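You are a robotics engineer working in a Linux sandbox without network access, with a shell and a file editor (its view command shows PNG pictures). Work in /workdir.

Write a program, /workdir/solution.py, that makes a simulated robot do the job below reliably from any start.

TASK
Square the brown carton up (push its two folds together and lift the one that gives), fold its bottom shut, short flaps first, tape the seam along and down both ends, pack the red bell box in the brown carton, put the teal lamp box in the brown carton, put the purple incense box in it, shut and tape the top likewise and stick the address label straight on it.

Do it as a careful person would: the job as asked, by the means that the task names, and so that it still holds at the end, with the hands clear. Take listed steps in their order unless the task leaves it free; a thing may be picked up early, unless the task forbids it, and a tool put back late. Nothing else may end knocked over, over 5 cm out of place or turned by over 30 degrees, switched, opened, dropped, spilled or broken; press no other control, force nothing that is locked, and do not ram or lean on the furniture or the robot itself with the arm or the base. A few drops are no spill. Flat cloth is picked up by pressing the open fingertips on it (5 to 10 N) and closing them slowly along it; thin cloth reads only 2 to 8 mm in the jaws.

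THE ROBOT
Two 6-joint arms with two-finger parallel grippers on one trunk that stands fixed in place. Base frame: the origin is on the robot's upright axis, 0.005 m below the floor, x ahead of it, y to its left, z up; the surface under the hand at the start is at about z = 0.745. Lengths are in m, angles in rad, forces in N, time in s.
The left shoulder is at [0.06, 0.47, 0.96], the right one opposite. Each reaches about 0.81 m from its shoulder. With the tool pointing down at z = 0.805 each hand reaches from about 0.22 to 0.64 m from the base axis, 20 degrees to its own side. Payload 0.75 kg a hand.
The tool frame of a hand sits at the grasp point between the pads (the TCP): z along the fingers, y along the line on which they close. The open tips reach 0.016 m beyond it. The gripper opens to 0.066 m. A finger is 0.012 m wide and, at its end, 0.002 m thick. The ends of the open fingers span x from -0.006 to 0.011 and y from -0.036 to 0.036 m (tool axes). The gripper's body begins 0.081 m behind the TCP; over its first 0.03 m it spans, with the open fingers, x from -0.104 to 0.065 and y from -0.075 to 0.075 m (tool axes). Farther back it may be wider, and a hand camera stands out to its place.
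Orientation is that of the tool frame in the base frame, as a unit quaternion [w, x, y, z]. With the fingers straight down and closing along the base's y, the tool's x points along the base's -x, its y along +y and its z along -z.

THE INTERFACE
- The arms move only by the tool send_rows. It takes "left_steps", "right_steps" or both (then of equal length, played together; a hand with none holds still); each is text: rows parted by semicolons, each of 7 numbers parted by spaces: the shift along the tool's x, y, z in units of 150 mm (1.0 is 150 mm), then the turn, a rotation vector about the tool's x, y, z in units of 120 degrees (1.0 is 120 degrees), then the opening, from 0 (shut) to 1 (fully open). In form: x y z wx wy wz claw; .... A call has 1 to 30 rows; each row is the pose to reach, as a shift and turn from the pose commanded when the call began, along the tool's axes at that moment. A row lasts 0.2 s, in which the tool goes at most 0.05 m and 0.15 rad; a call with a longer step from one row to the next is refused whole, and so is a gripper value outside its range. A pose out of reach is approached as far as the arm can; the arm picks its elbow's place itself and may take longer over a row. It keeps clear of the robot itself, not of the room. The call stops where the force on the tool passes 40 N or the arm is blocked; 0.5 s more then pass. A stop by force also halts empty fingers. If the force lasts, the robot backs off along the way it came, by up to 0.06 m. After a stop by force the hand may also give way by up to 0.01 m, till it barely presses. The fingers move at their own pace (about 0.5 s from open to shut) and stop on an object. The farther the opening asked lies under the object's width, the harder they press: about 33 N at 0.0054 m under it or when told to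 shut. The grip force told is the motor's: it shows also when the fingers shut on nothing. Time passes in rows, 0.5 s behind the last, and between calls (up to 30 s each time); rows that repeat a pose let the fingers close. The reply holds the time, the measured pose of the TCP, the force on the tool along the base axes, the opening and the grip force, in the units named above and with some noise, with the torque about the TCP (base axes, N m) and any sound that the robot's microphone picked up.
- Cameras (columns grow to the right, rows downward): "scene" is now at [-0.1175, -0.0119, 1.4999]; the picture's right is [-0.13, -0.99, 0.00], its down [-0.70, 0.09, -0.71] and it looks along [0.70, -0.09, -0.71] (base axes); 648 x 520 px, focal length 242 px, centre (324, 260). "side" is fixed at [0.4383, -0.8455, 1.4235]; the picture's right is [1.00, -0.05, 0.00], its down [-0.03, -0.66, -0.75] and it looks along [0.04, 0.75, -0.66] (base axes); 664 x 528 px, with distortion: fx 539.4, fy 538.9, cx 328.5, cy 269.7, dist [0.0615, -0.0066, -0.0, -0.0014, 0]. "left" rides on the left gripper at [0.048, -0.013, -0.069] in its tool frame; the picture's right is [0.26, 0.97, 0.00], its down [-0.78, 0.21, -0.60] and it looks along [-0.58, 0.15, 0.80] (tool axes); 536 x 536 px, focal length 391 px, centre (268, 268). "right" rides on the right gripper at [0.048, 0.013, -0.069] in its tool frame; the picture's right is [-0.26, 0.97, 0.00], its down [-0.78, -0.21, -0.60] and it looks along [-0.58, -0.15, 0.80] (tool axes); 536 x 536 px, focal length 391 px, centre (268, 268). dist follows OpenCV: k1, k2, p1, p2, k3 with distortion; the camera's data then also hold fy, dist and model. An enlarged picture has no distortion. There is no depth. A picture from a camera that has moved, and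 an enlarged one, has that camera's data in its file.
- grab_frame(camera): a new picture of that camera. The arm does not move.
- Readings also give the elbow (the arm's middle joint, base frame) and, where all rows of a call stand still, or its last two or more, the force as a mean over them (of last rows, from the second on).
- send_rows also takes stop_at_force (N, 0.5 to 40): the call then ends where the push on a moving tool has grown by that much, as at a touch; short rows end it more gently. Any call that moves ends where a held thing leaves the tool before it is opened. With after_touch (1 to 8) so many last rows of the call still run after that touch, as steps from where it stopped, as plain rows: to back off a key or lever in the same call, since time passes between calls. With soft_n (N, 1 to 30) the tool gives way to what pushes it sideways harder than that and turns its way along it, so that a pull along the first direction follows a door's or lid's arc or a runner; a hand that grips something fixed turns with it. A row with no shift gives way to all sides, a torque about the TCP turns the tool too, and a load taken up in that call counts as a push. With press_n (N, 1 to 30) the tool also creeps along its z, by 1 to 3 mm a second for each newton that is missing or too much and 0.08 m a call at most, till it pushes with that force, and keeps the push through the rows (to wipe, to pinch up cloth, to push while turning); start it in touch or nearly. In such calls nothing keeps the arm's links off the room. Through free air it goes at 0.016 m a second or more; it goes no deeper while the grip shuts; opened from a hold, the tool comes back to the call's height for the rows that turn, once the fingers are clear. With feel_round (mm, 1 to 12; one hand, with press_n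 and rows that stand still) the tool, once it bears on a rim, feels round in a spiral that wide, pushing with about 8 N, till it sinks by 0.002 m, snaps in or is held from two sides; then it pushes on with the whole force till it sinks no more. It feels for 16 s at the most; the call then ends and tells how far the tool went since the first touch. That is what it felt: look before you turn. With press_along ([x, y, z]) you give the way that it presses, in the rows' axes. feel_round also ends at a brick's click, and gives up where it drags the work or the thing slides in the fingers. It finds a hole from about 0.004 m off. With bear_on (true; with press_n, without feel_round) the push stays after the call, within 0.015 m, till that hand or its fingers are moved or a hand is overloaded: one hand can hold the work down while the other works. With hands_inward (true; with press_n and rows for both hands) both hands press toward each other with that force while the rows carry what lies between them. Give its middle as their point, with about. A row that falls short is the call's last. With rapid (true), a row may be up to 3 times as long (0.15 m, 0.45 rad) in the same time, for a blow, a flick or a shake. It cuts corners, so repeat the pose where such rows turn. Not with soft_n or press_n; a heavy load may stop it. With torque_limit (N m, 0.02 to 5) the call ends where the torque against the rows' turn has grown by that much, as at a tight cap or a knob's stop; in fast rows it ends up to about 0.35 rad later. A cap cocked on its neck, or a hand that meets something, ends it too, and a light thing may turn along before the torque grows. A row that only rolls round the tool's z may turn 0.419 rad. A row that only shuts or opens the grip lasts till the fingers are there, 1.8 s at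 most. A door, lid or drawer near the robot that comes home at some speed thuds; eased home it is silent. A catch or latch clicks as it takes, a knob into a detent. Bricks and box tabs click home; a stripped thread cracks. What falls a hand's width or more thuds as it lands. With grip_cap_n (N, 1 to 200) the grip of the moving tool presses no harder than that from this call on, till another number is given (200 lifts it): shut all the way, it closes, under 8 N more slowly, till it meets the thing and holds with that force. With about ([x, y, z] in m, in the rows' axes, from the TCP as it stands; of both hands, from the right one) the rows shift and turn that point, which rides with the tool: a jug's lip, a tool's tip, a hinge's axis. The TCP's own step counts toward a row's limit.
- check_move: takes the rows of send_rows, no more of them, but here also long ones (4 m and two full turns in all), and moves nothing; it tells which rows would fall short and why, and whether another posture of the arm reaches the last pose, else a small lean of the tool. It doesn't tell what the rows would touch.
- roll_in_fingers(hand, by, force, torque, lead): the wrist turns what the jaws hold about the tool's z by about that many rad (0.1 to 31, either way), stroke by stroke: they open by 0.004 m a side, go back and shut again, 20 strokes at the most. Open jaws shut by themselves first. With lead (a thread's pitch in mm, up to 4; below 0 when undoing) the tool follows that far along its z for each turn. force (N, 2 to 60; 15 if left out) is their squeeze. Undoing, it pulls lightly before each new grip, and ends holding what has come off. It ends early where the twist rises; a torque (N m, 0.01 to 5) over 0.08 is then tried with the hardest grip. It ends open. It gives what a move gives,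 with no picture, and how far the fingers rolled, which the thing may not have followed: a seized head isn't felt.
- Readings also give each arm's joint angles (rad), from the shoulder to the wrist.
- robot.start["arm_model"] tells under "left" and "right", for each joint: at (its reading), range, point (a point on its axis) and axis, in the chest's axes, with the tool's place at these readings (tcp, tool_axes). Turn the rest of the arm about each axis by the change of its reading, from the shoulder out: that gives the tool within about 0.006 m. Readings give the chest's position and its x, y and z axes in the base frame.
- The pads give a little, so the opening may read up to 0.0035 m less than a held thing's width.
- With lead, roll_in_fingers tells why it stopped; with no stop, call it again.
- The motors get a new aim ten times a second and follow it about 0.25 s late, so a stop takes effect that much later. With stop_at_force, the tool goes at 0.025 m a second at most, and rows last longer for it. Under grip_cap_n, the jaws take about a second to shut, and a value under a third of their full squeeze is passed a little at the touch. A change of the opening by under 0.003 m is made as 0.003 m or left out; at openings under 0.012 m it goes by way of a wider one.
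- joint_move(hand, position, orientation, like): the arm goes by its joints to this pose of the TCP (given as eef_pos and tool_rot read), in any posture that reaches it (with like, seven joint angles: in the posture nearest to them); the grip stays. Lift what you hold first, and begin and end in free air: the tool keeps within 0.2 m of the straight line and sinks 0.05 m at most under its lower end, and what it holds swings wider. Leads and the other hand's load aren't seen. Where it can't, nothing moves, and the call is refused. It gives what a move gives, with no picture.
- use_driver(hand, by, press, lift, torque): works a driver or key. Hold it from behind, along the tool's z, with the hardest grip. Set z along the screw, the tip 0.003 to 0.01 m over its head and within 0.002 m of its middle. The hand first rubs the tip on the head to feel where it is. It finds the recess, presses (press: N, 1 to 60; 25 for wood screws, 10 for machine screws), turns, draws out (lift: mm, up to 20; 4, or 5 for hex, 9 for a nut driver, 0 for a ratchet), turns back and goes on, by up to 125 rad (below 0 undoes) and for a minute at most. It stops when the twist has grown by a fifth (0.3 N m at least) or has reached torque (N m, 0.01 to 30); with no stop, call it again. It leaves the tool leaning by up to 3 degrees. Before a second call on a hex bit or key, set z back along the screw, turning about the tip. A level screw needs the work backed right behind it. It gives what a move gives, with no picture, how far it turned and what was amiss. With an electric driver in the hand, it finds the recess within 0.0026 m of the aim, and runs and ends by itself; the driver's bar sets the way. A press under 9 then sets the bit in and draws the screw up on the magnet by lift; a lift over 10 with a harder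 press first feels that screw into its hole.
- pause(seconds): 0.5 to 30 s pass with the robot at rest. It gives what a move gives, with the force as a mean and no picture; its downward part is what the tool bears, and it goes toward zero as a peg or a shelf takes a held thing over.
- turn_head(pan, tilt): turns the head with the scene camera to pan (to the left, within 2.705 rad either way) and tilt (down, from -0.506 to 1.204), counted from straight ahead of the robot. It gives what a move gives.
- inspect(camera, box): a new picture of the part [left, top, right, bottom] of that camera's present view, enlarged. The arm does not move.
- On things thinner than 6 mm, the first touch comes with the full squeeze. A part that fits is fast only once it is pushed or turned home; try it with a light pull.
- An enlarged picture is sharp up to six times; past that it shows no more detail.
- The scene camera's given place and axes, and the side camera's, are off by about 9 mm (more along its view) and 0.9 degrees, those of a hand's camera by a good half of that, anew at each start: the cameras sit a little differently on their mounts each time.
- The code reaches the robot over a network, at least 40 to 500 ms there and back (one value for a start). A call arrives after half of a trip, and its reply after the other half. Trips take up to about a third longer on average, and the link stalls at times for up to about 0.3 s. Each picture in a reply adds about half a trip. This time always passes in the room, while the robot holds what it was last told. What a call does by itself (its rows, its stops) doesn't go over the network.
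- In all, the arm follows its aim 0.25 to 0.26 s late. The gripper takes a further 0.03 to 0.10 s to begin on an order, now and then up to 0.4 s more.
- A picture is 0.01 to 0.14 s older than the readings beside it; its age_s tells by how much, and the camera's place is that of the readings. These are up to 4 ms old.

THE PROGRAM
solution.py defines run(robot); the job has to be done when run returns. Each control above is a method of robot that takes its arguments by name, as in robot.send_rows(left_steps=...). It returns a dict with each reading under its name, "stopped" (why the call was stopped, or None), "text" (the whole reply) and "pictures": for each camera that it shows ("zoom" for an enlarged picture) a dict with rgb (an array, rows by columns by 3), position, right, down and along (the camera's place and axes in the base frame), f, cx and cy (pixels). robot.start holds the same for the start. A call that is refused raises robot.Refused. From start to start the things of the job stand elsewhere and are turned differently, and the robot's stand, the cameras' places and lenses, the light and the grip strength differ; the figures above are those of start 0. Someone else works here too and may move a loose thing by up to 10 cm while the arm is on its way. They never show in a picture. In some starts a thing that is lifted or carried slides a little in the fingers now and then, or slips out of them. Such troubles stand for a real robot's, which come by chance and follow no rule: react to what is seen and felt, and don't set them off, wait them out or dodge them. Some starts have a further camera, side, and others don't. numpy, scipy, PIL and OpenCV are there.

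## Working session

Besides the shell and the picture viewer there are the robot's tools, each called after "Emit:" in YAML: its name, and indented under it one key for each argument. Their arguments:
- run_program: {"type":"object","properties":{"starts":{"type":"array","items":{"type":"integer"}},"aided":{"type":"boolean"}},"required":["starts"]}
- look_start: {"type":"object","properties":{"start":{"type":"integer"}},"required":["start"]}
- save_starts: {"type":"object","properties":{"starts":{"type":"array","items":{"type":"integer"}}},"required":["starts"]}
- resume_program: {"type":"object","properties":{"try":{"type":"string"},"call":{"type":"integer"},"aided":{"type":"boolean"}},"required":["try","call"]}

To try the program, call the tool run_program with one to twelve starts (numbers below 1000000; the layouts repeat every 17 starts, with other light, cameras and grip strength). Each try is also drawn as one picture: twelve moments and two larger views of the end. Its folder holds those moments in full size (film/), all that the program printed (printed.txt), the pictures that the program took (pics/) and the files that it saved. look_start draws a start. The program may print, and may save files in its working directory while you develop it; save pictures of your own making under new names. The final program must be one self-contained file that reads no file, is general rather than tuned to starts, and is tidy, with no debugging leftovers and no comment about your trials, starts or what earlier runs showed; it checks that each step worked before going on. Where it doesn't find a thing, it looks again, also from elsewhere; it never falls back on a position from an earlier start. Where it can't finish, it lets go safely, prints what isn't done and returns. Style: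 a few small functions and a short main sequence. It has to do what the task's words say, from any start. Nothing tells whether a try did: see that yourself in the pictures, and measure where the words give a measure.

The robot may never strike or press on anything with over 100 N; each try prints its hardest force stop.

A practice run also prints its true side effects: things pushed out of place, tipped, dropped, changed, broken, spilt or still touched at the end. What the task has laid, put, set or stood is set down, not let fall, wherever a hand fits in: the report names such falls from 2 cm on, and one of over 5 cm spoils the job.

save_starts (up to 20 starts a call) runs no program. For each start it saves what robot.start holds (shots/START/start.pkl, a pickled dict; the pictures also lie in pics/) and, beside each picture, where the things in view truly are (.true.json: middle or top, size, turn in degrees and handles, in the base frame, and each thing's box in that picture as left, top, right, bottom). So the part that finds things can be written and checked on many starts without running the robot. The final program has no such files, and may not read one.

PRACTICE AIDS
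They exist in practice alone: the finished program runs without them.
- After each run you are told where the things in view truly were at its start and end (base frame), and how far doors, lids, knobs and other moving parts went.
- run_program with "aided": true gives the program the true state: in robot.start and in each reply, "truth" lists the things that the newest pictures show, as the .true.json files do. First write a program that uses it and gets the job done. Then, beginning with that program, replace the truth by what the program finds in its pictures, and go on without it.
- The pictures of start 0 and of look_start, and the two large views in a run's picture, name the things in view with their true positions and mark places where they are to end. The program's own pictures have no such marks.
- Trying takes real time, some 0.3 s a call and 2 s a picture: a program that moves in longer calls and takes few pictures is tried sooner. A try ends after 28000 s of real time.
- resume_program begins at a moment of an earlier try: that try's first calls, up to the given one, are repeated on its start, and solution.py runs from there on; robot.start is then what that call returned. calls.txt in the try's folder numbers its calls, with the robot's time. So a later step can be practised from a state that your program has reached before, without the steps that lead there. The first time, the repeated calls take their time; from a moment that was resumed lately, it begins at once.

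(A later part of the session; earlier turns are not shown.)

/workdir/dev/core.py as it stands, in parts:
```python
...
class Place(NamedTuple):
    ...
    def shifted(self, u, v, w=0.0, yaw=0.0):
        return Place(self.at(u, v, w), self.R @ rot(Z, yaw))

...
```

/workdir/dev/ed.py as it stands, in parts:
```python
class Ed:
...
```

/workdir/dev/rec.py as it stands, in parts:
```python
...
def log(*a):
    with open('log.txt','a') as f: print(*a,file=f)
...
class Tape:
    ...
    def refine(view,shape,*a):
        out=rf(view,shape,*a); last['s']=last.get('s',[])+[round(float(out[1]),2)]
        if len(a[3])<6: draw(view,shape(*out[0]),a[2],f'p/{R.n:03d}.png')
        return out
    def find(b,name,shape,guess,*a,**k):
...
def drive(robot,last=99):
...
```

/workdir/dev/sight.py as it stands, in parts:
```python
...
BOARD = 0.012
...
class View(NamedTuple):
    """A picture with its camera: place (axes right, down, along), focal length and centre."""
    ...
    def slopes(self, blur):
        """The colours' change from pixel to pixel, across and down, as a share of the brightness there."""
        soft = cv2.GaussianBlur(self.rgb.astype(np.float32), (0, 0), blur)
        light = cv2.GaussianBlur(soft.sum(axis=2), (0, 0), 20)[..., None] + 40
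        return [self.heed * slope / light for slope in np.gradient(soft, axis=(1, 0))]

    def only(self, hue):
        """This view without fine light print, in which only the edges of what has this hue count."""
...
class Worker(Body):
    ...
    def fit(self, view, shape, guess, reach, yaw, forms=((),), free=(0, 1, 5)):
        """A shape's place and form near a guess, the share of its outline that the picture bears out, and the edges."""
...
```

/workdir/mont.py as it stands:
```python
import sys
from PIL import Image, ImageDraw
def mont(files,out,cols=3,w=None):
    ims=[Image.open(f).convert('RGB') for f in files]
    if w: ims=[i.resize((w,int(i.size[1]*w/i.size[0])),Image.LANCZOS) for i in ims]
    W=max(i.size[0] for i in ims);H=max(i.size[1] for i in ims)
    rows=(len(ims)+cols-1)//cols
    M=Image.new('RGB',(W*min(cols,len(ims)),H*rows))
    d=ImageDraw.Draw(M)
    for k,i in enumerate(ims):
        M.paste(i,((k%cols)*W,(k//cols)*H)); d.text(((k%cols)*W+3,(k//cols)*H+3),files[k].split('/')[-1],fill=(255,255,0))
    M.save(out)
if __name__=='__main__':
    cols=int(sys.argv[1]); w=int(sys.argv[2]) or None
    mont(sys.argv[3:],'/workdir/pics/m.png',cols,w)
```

```bash
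cd /workdir; ls runs | tail -14; cat dev/plan.py; cat dev/ed.py
```

```text
084_start3
085_start0
085_start1
085_start12
085_start2
085_start6
085_start9
086_start0
087_start22
087_start24
087_start27
087_start28
087_start29
087_start32
"""Offline rehearsal on the 17 layouts (practice only)."""
import sys,time,traceback,json,glob; sys.path.insert(0,'/workdir/dev')
from rec import *
def truth(s):
    T={}
    for f in glob.glob(f'/workdir/shots/{s}/pics/*.true.json'):
        d=json.load(open(f)); d=d if isinstance(d,list) else d.get('things',d)
        for t in d: T[t['name']]=t
    return T
def world(s):
    T=truth(s); o=T.get('red bell box') or T['teal lamp box']; R=rot(Z,o['yaw'])
    B=Place(np.array(o['centre'])-R@[-0.05 if 'red' in o['name'] else 0.05,0.044,o['size'][2]/2+0.012],R)
    b=Worker.__new__(Worker); Body.__init__(b,type('R',(),dict(start=pickle.load(open(f'/workdir/shots/{s}/start.pkl','rb'))))); b.robot=None
    c=T['brown carton']; b.mat=Place(np.r_[c['centre'][:2],B.p[2]],rot(Z,c['yaw'])); b.board=B; b.lower=OPEN; b.angle=2; g=T.get('red tape gun')
    b.gun=Place(np.ravel(g['handles']),rot(Z,g['yaw'])) if g else B.shifted(b.mat.within(B).p[0]+.445,-.12,.041,90)
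    b.blocks.update(table=B.block((-0.5, -0.2, -0.5), (1, 0.6, -0.011)), board=board_shape(B)[0],feeder=B.block((-0.06, -0.155, 0), (0.06, -0.011, 0.087)),gun=gun_block(b.gun),beyond=B.block((0.1, 0.36, 0), (0.7, 0.6, 0.35)))
    for it,c in zip(ITEMS,[(-.05,.044),(.05,.044),(0,.129)]): b.blocks[it],=item_shape(it,B.shifted(*c,BOARD),it.size[2])
    b.seen=bool(g); return b
def saved(run,k):
    _,n,st=pickle.load(open(glob.glob(f'/workdir/runs/{run}/state_{k}_*')[0],'rb')); b=Worker.__new__(Worker); b.angle=2; b.__dict__.update(st); b.robot=None; return b
REC={}
def allow(s,arm,p,R,q):
    tag=where()+arm.name[0]
    r=norm(p-HAND*R[...,2]-arm.shoulder); m=q-arm.offsets; j=np.minimum(m-LOWEST,HIGHEST-m).min(0)
    d={'far':FARTHEST-.01*arm.weight-r.max(),'near':r.min()-NEAREST,f'q{j.argmin()}':0.1*j.min()-0.003,'jerk':0.1*(0.9-np.abs(np.diff(q,axis=0,prepend=q[:1])).max())}
    bl=arm.balls(q)
    for n,b in s.blocks.items(): d[n if type(n) is str else n.name[:4]]=clearance(bl[0][:,4:],bl[1][4:],[b]).min()
    o=s.other(arm); c,rr=o.balls(o.target[None])
    d['arm']=(norm(bl[0][:,4:,None]-c[0])-bl[1][4:,None]-rr).min()
    for k,v in d.items():
        if v<0.03: s.rec={**s.rec,tag+' '+k:min(s.rec.get(tag+' '+k,1),v)}
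    s.room=min(s.room,min(d.values()))
def choose(self,step,options):
    best,widest=None,-9
    for o in options:
        room=self.rehearse(step,o)
        if room>widest: best,widest=o,room
        if widest>.012: break
    return best
def where():
    f=sys._getframe()
    while f and not('stages' in f.f_code.co_filename and f.f_code.co_name[0]!='<' and f.f_code.co_name not in('approach','pick')): f=f.f_back
    return f'{f.f_code.co_name}:{f.f_lineno}' if f else ''

def diag(b,job,cands,top=1,name=None):
    t=time.time(); rooms=[]
    for c in cands:
        rooms.append(b.rehearse(job,c))
        if rooms[-1]>.012: break
    t=time.time()-t; old=Body.allow,Body.choose; Body.allow,Body.choose=allow,choose; out=[]; b.rec={}
    for c in [cands[i] for i in np.argsort(rooms)[::-1][:top]] if max(rooms)>-.003 else cands[:40]:
        P=c[0] if type(c) is tuple and isinstance(c[0],Place) else c
        tag=f'{P.within(b.board).p[:2].round(3)} az{az(P):.0f} {c[1:] if P is not c else ""}' if isinstance(P,Place) else str(c)
        ds=[]; b.rehearse(lambda d,c:(ds.append(d),job(d,c)),c); r=sorted((round(1000*v),k) for k,v in ds[0].rec.items()) or [(30,'')]; out.append((r[0][0],tag,r))
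    out.sort(reverse=True); Body.allow,Body.choose=old
    for o in out[:top]: print('  ',name or job.__name__,f'{sum(r>0 for r in rooms)}/{len(rooms)} {t:.0f}s',o[1],'; '.join(f'{k} {v}' for v,k in o[2][:3] if v<max(6,o[0]+1)))
class Ed:
    def __init__(s,name): s.path=f'/workdir/dev/{name}.py'; s.s=open(s.path).read()
    def __enter__(s): return s
    def __exit__(s,t,*a):
        if not t: open(s.path,'w').write(s.s)
    def __call__(s,a,b):
        assert a in s.s,a
        s.s=s.s.replace(a,b)
    def span(s,a,b,new):
        i=s.s.index(a); j=s.s.index(b,i+1) if b else len(s.s); s.s=s.s[:i]+new+s.s[j:]
```

```bash
cd /workdir; for d in runs/085_* runs/087_*; do echo "## $d"; sed -n '/== 0/,/== 1/p' $d/log.txt | grep -v "^==" | sed 's/  */ /g; s/moved\[[^]]*\] -\?[0-9]*//; s/^\[[0-9]*\] //' | cut -c1-60 | tr '\n' '|'; echo; done
```

```text
## runs/085_start0
teal lamp box [0.79]  0.06 err[ -5 -10] -1 |order board [0.88]  |flat carton [0.72]  err[ -4 -10] -0 0 | gauge [-2.3 2.5 1.3] -0.03 [-1. 2. -0.] [ 2. -2. 0.]|order board [0.83]  |red bell box [0.69]  0.075 err[-1 0] 0 |teal lamp box [0.99]  0.06 err[-1 0] 0 |purple incense box [0.99]  0.036 err[-1 0] 0 |tape gun [0.91]  err[1 0] 0 |
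## runs/085_start1
teal lamp box [0.6]  0.06 err[-30 2] 0 |order board [0.63]  |flat carton [0.6]  err[-20 7] 1 0 | gauge [-2.2 4.5 0.3] 0.52 [ 1. 1. -1.] [-4. 0. 1.]|order board [0.69]  |red bell box [0.64]  0.075 err[-7 -6] -0 |teal lamp box [0.76]  0.06 err[-6 -3] 0 |purple incense box [0.77]  0.036 err[-9 -4] 0 |tape gun [0.75]  err[-5 4] 0 |
## runs/085_start12
teal lamp box [0.51]  0.06 err[-21 -2] 3 |order board [0.49]  |flat carton [0.7]  err[-11 3] 0 0 | gauge [-3.4 0.8 -0.2] 0.26 [-5. -1. 0.] [ 2. 2. -0.]|order board [0.6]  |red bell box [0.71]  0.075 err[ 0 -10] -1 |teal lamp box [0.8]  0.06 err[ 0 -6] -1 |purple incense box [0.82]  0.036 err[-1 -9] -2 |tape gun [0.5]  |
## runs/085_start2
teal lamp box [0.8]  0.06 err[-15 2] -0 |order board [0.81]  |flat carton [0.83]  err[-11 1] 0 0 | gauge [-3. 3.6 0.4] 0.36 [1. 0. 0.] [-3. -0. -0.]|order board [0.82]  |red bell box [0.67]  0.075 err[ 0 -1] 0 |teal lamp box [0.94]  0.06 err[0 0] 0 |purple incense box [1.0]  0.036 err[0 0] 0 |tape gun [0.92]  err[0 0] 0 |
## runs/085_start6
teal lamp box [0.76]  0.06 err[-1 -7] 0 |order board [0.67]  |flat carton [0.59]  err[ 0 -8] -0 0 | gauge [ 4.9 -4.7 0.2] -0.19 [ 0. 5. -0.] [-4. -4. 0.]|order board [0.74]  |red bell box [0.94]  0.075 err[-2 1] 1 |teal lamp box [0.91]  0.06 err[-2 0] 1 |purple incense box [0.97]  0.036 err[-1 1] 0 |tape gun [0.82]  err[ 0 -1] 0 |
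## runs/085_start9
teal lamp box [0.7]  0.06 err[14 -3] -0 |order board [0.69]  |flat carton [0.77]  err[12 -2] -1 0 | gauge [ 2.7 -3. 2. ] -0.37 [ 2. 1. -1.] [-1. 0. 1.]|order board [0.79]  |red bell box [0.61]  0.075 err[-2 0] 0 |teal lamp box [0.84]  0.06 err[-1 0] 0 |purple incense box [0.84]  0.036 err[-2 0] -0 |tape gun [0.83]  err[ 1 -1] 0 |
## runs/087_start22
teal lamp box [0.77]  0.06 err[-14 4] 1 |order board [0.74]  |flat carton [0.73]  err[-10 5] 0 0 | gauge [ 1.4 4.5 -0.1] -0.06 [-3. -1. -0.] [1. 1. 0.]|order board [0.78]  |red bell box [0.78]  0.075 err[-2 0] -0 |teal lamp box [0.96]  0.06 err[-1 1] 0 |purple incense box [0.97]  0.036 err[-2 1] -0 |tape gun [0.91]  err[4 0] 1 |
## runs/087_start24
teal lamp box [0.69]  0.06 err[9 7] 0 |order board [0.79]  |flat carton [0.6]  err[12 6] 1 0 | gauge [ 4.7 -1.6 -0.8] -0.51 [-3. 2. 0.] [ 4. 0. -0.]|order board [0.88]  |red bell box [0.62]  0.075 err[-3 -5] 12 |teal lamp box [0.9]  0.06 err[-2 0] 1 |purple incense box [0.93]  0.036 err[-2 1] 0 |tape gun [0.91]  err[1 0] 0 |
## runs/087_start27
teal lamp box [0.69]  0.06 err[-7 6] -1 |order board [0.62]  |flat carton [0.7]  err[-11 2] 0 0 | gauge [-1. -3.3 1. ] -0.3 [-5. 1. 1.] [-0. -1. -0.]|order board [0.72]  |red bell box [0.89]  0.075 err[-2 3] -1 |teal lamp box [0.94]  0.06 err[-1 2] -0 |purple incense box [1.0]  0.036 err[-2 2] -0 |tape gun [0.8]  err[ 3 -8] 1 |
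## runs/087_start28
teal lamp box [0.52]  0.06 err[-24 -1] -0 |order board [0.56]  |flat carton [0.65]  err[-16 5] -0 0 | gauge [ 1.1 -1.1 2.1] -0.06 [-6. 1. 0.] [ 1. -1. -0.]|order board [0.57]  |red bell box [0.61]  0.075 err[-9 -4] 9 |teal lamp box [0.66]  0.06 err[-7 1] 1 |purple incense box [0.72]  0.036 err[-9 1] -1 |tape gun [0.55]  err[-7 21] 1 |
## runs/087_start29
teal lamp box [0.55]  0.06 err[-16 -16] 3 |order board [0.56]  |flat carton [0.59]  err[-5 -4] 1 0 | gauge [-1.8 0.1 0.2] 0.05 [-4. -2. -0.] [4. 1. 0.]|order board [0.7]  |red bell box [0.62]  0.075 err[ 1 -7] -1 |teal lamp box [0.71]  0.06 err[ 2 -4] -1 |purple incense box [0.82]  0.036 err[ 1 -6] -1 |tape gun [0.64]  |
## runs/087_start32
teal lamp box [0.72]  0.06 err[11 19] 1 |order board [0.77]  |flat carton [0.73]  err[13 18] 0 0 | gauge [ 2.1 2.8 -1.8] 0.15 [ 0. 2. -1.] [3. 1. 1.]|order board [0.89]  |red bell box [0.72]  0.075 err[-2 -4] 11 |teal lamp box [0.82]  0.06 err[-2 0] 1 |purple incense box [0.93]  0.036 err[-1 1] -0 |tape gun [0.84]  err[-1 0] 0 |
```

```bash
cd /workdir; cat > /tmp/w/sv.py <<'E'
import sys,os; sys.path.insert(0,'/workdir/dev')
run=sys.argv[1]; d=f'/tmp/w/sv/{run}'; os.system(f'rm -rf {d}; mkdir -p {d}'); os.chdir(d)
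from rec import *
t=time.time(); b=drive(Tape(run),0); log('   mount',(b.mounts['scene']*1000).round(),f'{time.time()-t:.0f}s')
E
cat > /tmp/w/sv.sh <<'E'
#!/bin/bash
cd /workdir; export OMP_NUM_THREADS=1; echo "$@" | tr ' ' '\n' | xargs -P2 -n1 python3 /tmp/w/sv.py
for r in "$@"; do echo -n "## ${r:4} "; grep -v "^==" /tmp/w/sv/$r/log.txt | sed 's/  */ /g; s/moved\[[^]]*\] -\?[0-9]*//; s/^\[[0-9]*\] //; s/ box//; s/ 0.0[0-9]* err/ /; s/order //; s/ bell//; s/ lamp//; s/ incense//; s/ carton//; s/tape //; s/err//' | grep -v gauge | sed 's/  */ /g' | cut -c1-60 | tr '\n' '|'; echo; done
E
chmod +x /tmp/w/sv.sh
python3 - <<'E'
import sys; sys.path.insert(0,'/workdir/dev')
from ed import Ed
with Ed('sight') as e:
    e("def refine(view, shape, place, form, hiders, free=(0, 1, 5)):","def refine(view, shape, place, form, hiders, free):")
    e("if len(free) == 6 else (0.003, 0.0015, 0.001):","if len(free) > 3 else (0.003, 0.0015, 0.001):")
    e("def fit(self, view, shape, guess, reach, yaw, forms=((),), free=(0, 1, 5)):","def fit(self, view, shape, guess, reach, yaw, forms=((),), free=range(6)):")
    e("def find(self, name, shape, guess, reach, yaw, forms=((),), hue=None):","def find(self, name, shape, guess, reach, yaw, forms=((),), hue=None, free=(0, 1, 5)):")
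    e("shape, guess, reach, yaw, forms)\n                if share","shape, guess, reach, yaw, forms, free)\n                if share")
    e("body.fit(view, flat_shape, mat, 0.06, 9, free=range(6))","body.fit(view, flat_shape, mat, 0.06, 9)")
with Ed('stages') as e:
    e("lamp.shifted(-0.05, -0.044, -BOARD), 0.05, 12)","lamp.shifted(-0.05, -0.044, -BOARD), 0.05, 12, free=(0, 1, 2, 5))")
E
/tmp/w/sv.sh 085_start{0,1,12,2,6,9} 087_start{22,24,27,28,29,32}
```

```text
## start0 teal [0.79] [ -5 -10] -1 |board [0.75] |flat [0.72] [ -3 -10] -0 0 |board [0.83] |red [0.69] [-1 0] 0 |teal [0.99] [-1 0] 0 |purple [0.99] [-1 0] 0 |gun [0.91] [1 0] 0 | mount [ 1. 1. -1. 2. -15. -1.] 33s|
## start1 teal [0.6] [-30 2] 0 |board [0.74] |flat [0.83] [-13 4] 1 0 |board [0.78] |red [0.68] [ 0 -1] -1 |teal [0.87] [0 0] 0 |purple [0.91] [-1 -1] -0 |gun [0.86] [0 0] -0 | mount [ 4. -7. -4. 14. -7. 2.] 33s|
## start12 teal [0.51] [-21 -2] 3 |board [0.79] |flat [0.82] [3 0] 0 0 |board [0.76] |red [0.92] [-3 -1] -0 |teal [0.95] [-1 0] -0 |purple [0.96] [-2 0] -0 |gun [0.9] | mount [ 2. -3. -13. 3. -1. -7.] 33s|
## start2 teal [0.8] [-15 2] -0 |board [0.73] |flat [0.74] [-10 1] 0 0 |board [0.81] |red [0.67] [ 0 -1] 0 |teal [0.96] [0 0] 0 |purple [1.0] [0 0] -0 |gun [0.93] [0 0] 0 | mount [-1. -1. 7. 6. -4. 6.] 29s|
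## start6 teal [0.76] [-1 -7] 0 |board [0.64] |flat [0.52] [ 0 -9] -0 0 |board [0.82] |red [0.89] [-1 0] 1 |teal [0.91] [-1 0] 1 |purple [0.95] [-1 0] 0 |gun [0.88] [ 1 -1] 0 | mount [ -3. -7. 15. -10. -1. 2.] 34s|
## start9 teal [0.7] [14 -3] -0 |board [0.73] |flat [0.75] [13 -2] -1 0 |board [0.79] |red [0.61] [-2 0] 1 |teal [0.85] [-1 0] 0 |purple [0.84] [-2 0] -0 |gun [0.85] [ 2 -1] 0 | mount [ 4. 5. 2. -4. -1. -6.] 34s|
## start22 teal [0.77] [-14 4] 1 |board [0.77] |flat [0.87] [-7 4] 0 0 |board [0.78] |red [0.78] [-2 0] -0 |teal [0.96] [-1 1] 0 |purple [0.97] [-2 1] -0 |gun [0.9] [4 0] 1 | mount [ 1. 2. 9. 5. -3. 6.] 31s|
## start24 teal [0.69] [9 7] 0 |board [0.79] |flat [0.69] [11 6] 1 0 |board [0.81] |red [0.51] [-1 -4] 9 |teal [0.91] [-2 0] 1 |purple [0.94] [-2 0] 0 |gun [0.91] [2 0] 0 | mount [ 5. 2. 6. -8. 5. 11.] 31s|
## start27 teal [0.69] [-7 6] -1 |board [0.77] |flat [0.7] [-18 2] 0 0 |board [0.85] |red [0.9] [-1 1] -0 |teal [0.94] [-1 1] -0 |purple [1.0] [-1 1] -0 |gun [0.88] [ 1 -2] 1 | mount [ 3. -2. 22. 5. -1. 12.] 31s|
## start28 teal [0.52] [-24 -1] -0 |board [0.6] |flat [0.87] [-4 2] -0 0 |board [0.89] |red [0.77] [ 0 -1] -0 |teal [0.95] [ 0 -1] 0 |purple [0.93] [ 1 -1] -0 |gun [0.89] [-1 1] 0 | mount [ -2. -4. -5. 11. 2. -10.] 32s|
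## start29 teal [0.55] [-16 -16] 3 |board [0.68] |flat [0.57] [ 13 -18] 1 0 |NOT FOUND board [0.41]|FAILED Failed('the board is not to be seen') find:287 < find| mount [ -1. 4. -16. 5. -11. 4.] 30s|
## start32 teal [0.72] [11 19] 1 |board [0.84] |flat [0.76] [10 18] 1 0 |board [0.86] |red [0.69] [-1 -4] 10 |teal [0.83] [-1 0] 1 |purple [0.93] [-1 1] 0 |gun [0.89] [1 0] 0 | mount [ 6. 4. 4. -9. 12. -3.] 32s|
```

```bash
cd /workdir; cat /tmp/w/sv/087_start29/log.txt | cut -c1-200; ls /tmp/w/sv/087_start29/p /tmp/w/sv/087_start24/p /tmp/w/sv/087_start32/p;  python3 mont.py 3 520 $(ls /tmp/w/sv/087_start29/p/* | sed -n 2,4p) $(ls /tmp/w/sv/087_start24/p/* | sed -n 5p) $(ls /tmp/w/sv/087_start32/p/* | sed -n 5p) $(ls /tmp/w/sv/085_start6/p/* | sed -n 3p)
```

```text
== 0 survey call 6 t=3
[11] teal lamp box [0.55] moved[ 41 -19] -6 0.06 err[-16 -16] 3 
[12] order board [0.68] moved[-7 33] -4  
[13] flat carton [0.57] moved[36 11] 10 err[ 13 -18] 1 0 
   gauge [ 0.5 -1.4 -0.2] -0.14 [-1. -2. -0.] [ 5.  0. -0.]
[90] NOT FOUND order board [0.41]
FAILED Failed('the order board is not to be seen') find:287 < find_order:58 < survey:49 [0.385, -0.217, 0.736] y-91.0 t0 
   mount [ -1.   4. -16.   5. -11.   4.] 30s
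/tmp/w/sv/087_start24/p:
011.png
012.png
013.png
085.png
086.png
087.png
088.png
089.png

/tmp/w/sv/087_start29/p:
011.png
012.png
013.png
080.png

/tmp/w/sv/087_start32/p:
011.png
012.png
013.png
084.png
085.png
086.png
087.png
088.png
```

View /workdir/pics/m.png

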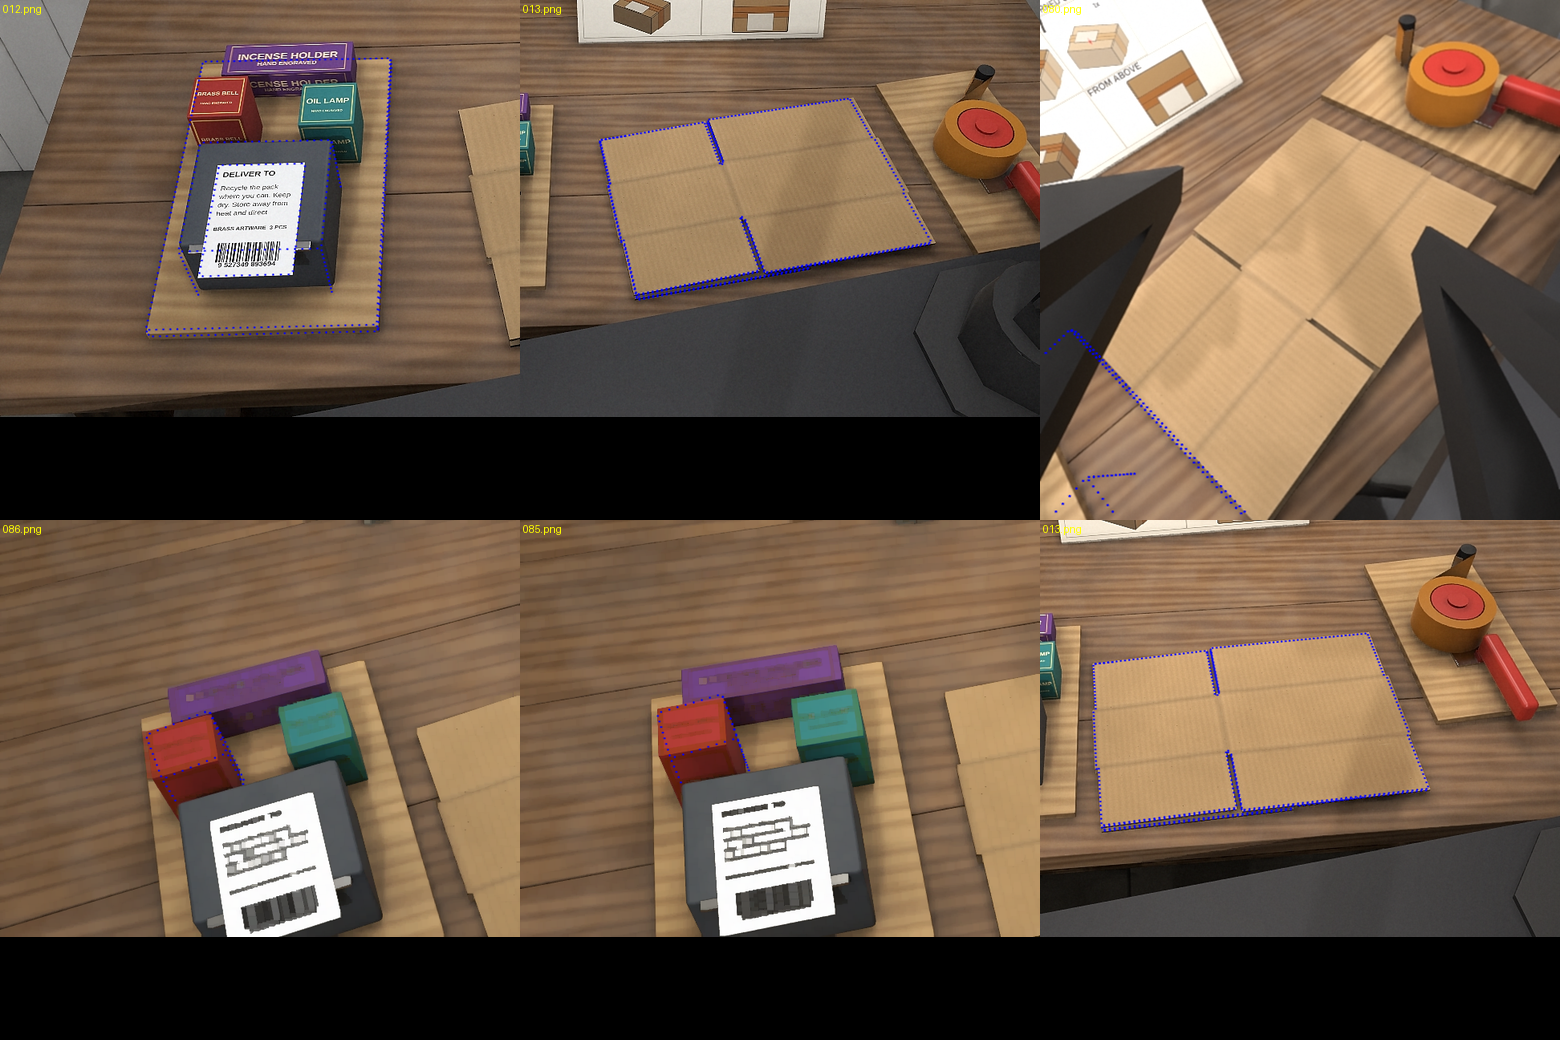

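```bash
cd /workdir; python3 - <<'E'
import sys; sys.path.insert(0,'/workdir/dev')
from ed import Ed
with Ed('sight') as e:
    e('''        """This view without fine light print, in which only the edges of what has this hue count."""''','''        """This view without fine light print, in which only the edges of what has this hue count, its rim most."""''')
    e("        return self._replace(rgb=plain, heed=cv2.dilate(mask, np.ones((9, 9)))[..., None])",
      "        heed = cv2.dilate(mask, np.ones((9, 9))) - 0.65 * cv2.erode(mask, np.ones((7, 7)))\n        return self._replace(rgb=plain, heed=heed[..., None])")
E
/tmp/w/sv.sh 085_start{0,1,9,2} 087_start{24,32,28,22} | sed 's/|board.*|red/ red/; s/|gun.*//'
cat runs/07[3-9]*/log.txt runs/08*/log.txt | grep -o "^\[[0-9]*\] [a-z ]* \[[0-9., ]*\]" | sed 's/^\[[0-9]*\] //' | python3 -c "
import sys,collections
d=collections.defaultdict(list)
for l in sys.stdin:
    n,s=l.split(' ['); d[n].append(eval('['+s)[-1])
for n,v in d.items(): print(n,' '.join(str(int(x*100)) for x in sorted(v)))
" | grep -v "box\|board"
```

```text
## start0 teal [0.79] [ -5 -10] -1  red [0.68] [-1 -1] 0 |teal [0.99] [-1 0] 0 |purple [0.99] [-1 0] 0 
## start1 teal [0.57] [-30 2] 1  red [0.66] [ 0 -1] -1 |teal [0.82] [0 0] -0 |purple [0.9] [-1 -1] -0 
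## start9 teal [0.69] [14 -3] -0  red [0.63] [-2 0] 0 |teal [0.8] [-1 0] 0 |purple [0.83] [-2 0] -0 
## start2 teal [0.81] [-14 2] -0  red [0.68] [ 0 -1] 0 |teal [0.94] [0 0] 0 |purple [1.0] [0 0] 0 
## start24 teal [0.69] [9 7] 0  red [0.62] [-1 -5] 12 |teal [0.91] [-2 0] 1 |purple [0.94] [-2 0] 0 
## start32 teal [0.73] [11 19] 1  red [0.69] [-1 -4] 10 |teal [0.85] [-1 0] 1 |purple [0.92] [-1 1] 0 
## start28 teal [0.54] [-24 -1] -0  red [0.73] [-1 -1] -1 |teal [0.91] [ 0 -1] 0 |purple [0.91] [ 1 -1] -0 
## start22 teal [0.79] [-14 4] 1  red [0.78] [-2 0] 0 |teal [0.93] [-1 1] 0 |purple [0.95] [-2 1] -0 
flat carton 59 59 60 60 65 70 70 72 72 73 73 73 76 76 77 77 79 82 83 83 83 84 87 87 87 87 87 88 89
lying carton 46 48 59 61 62 71 75 77 80 80 82 83 86 87 88 92
standing carton 50 51 51 52 56 56 56 56 57 63 65 65 66 68 69 70 70 71 71 71 71 72 73 73 74 75 76 76 76 77 77 78 81 82 83 84 84 85 85 87 87
tape gun 50 55 64 75 80 82 83 84 84 89 89 89 89 89 90 90 90 91 91 91 91 91 91 91 91 92 92 92 93 93 93 93 94 94 95
tape gun in the hand 52 59 59 59 60 65 65 65 67 67 68 69 69 69 70 70 70 71 72 73 74 74 76 80
```

```bash
cd /workdir; cat > /tmp/w/red.py <<'E'
import sys; sys.path.insert(0,'/workdir/dev')
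from rec import *
out=[]
for run,k in [('087_start24',0),('087_start32',0),('085_start9',0)]:
    T=Tape(run); pics=[r for n,_,r in T.all if n=='inspect']; r=pics[5]
    p,=r['pictures'].values(); v=View(BASE,1,0,p['rgb']).only(355)
    ys,xs=np.nonzero(cv2.erode(v.heed[...,0],np.ones((31,31)))>0); cy,cx=int(ys.mean()),int(xs.mean())
    g=np.sqrt(sum((s**2).sum(2) for s in v.slopes(1.5))); 
    c=lambda im:cv2.resize(im[cy-100:cy+100,max(cx-100,0):max(cx-100,0)+200],None,fx=2,fy=2)
    out.append(np.hstack([c(p['rgb']),c(np.repeat(v.heed*255,3,2).astype('uint8')),c(np.repeat(np.clip(g*255/.03,0,255)[...,None],3,2).astype('uint8'))]))
cv2.imwrite('/workdir/pics/m.png',np.vstack(out)[...,::-1])
E
python3 /tmp/w/red.py
```

```text
(no output)
```

View /workdir/pics/m.png

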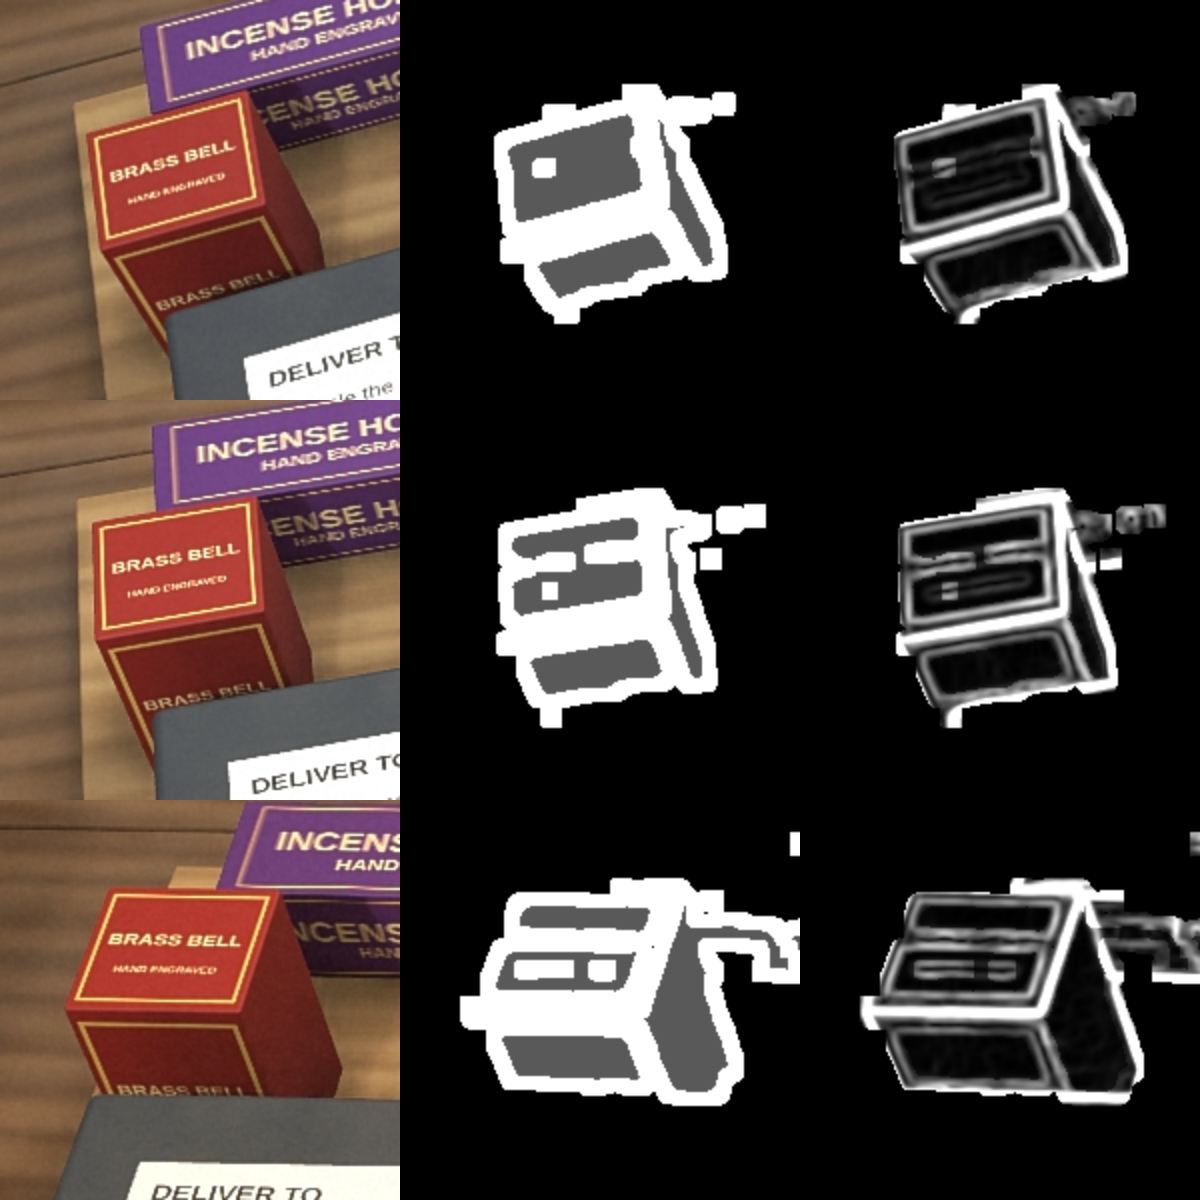

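```bash
cd /workdir; python3 - <<'E'
import sys; sys.path.insert(0,'/workdir/dev')
from ed import Ed
with Ed('sight') as e:
    e('''has this hue count, its rim most."""''','''has this hue count."""''')
    e("        heed = cv2.dilate(mask, np.ones((9, 9))) - 0.65 * cv2.erode(mask, np.ones((7, 7)))\n        return self._replace(rgb=plain, heed=heed[..., None])",
      "        return self._replace(rgb=plain, heed=cv2.dilate(mask, np.ones((21, 21)))[..., None])")
with Ed('sight') as e: e("(0.05, 0.05, 0.075), 355,","(0.05, 0.05, 0.075), 358,")
E
/tmp/w/sv.sh 085_start{0,1,9,2} 087_start{24,32,28,22} | sed 's/|board.*|red/ red/; s/|gun.*//'
```

```text
## start0 teal [0.85] [ -5 -10] -0  red [0.92] [-1 -1] 1 |teal [1.0] [-1 0] 0 |purple [1.0] [-1 0] 0 
## start1 teal [0.59] [-30 2] 1  red [0.95] [ 0 -1] -0 |teal [0.97] [0 0] 0 |purple [0.97] [-1 -1] -0 
## start9 teal [0.79] [14 -3] -0  red [0.91] [-2 0] 0 |teal [0.98] [-1 0] 0 |purple [0.94] [-2 0] -0 
## start2 teal [0.83] [-14 2] 1  red [0.92] [ 0 -1] 1 |teal [1.0] [0 0] 0 |purple [1.0] [0 0] 0 
## start24 teal [0.77] [9 7] 1  red [0.92] [-2 -1] 1 |teal [0.95] [-2 0] 1 |purple [0.97] [-2 0] 0 
## start32 teal [0.81] [11 19] 1  red [0.95] [-1 0] 0 |teal [0.94] [-1 0] 1 |purple [0.96] [-1 1] 0 
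## start28 teal [0.56] [-24 -1] 1  red [0.93] [ 0 -1] 0 |teal [0.95] [ 0 -1] 0 |purple [0.96] [ 1 -1] -0 
## start22 teal [0.79] [-14 4] 1  red [0.93] [-2 0] 0 |teal [0.99] [-1 1] 0 |purple [0.99] [-2 1] -0 
```

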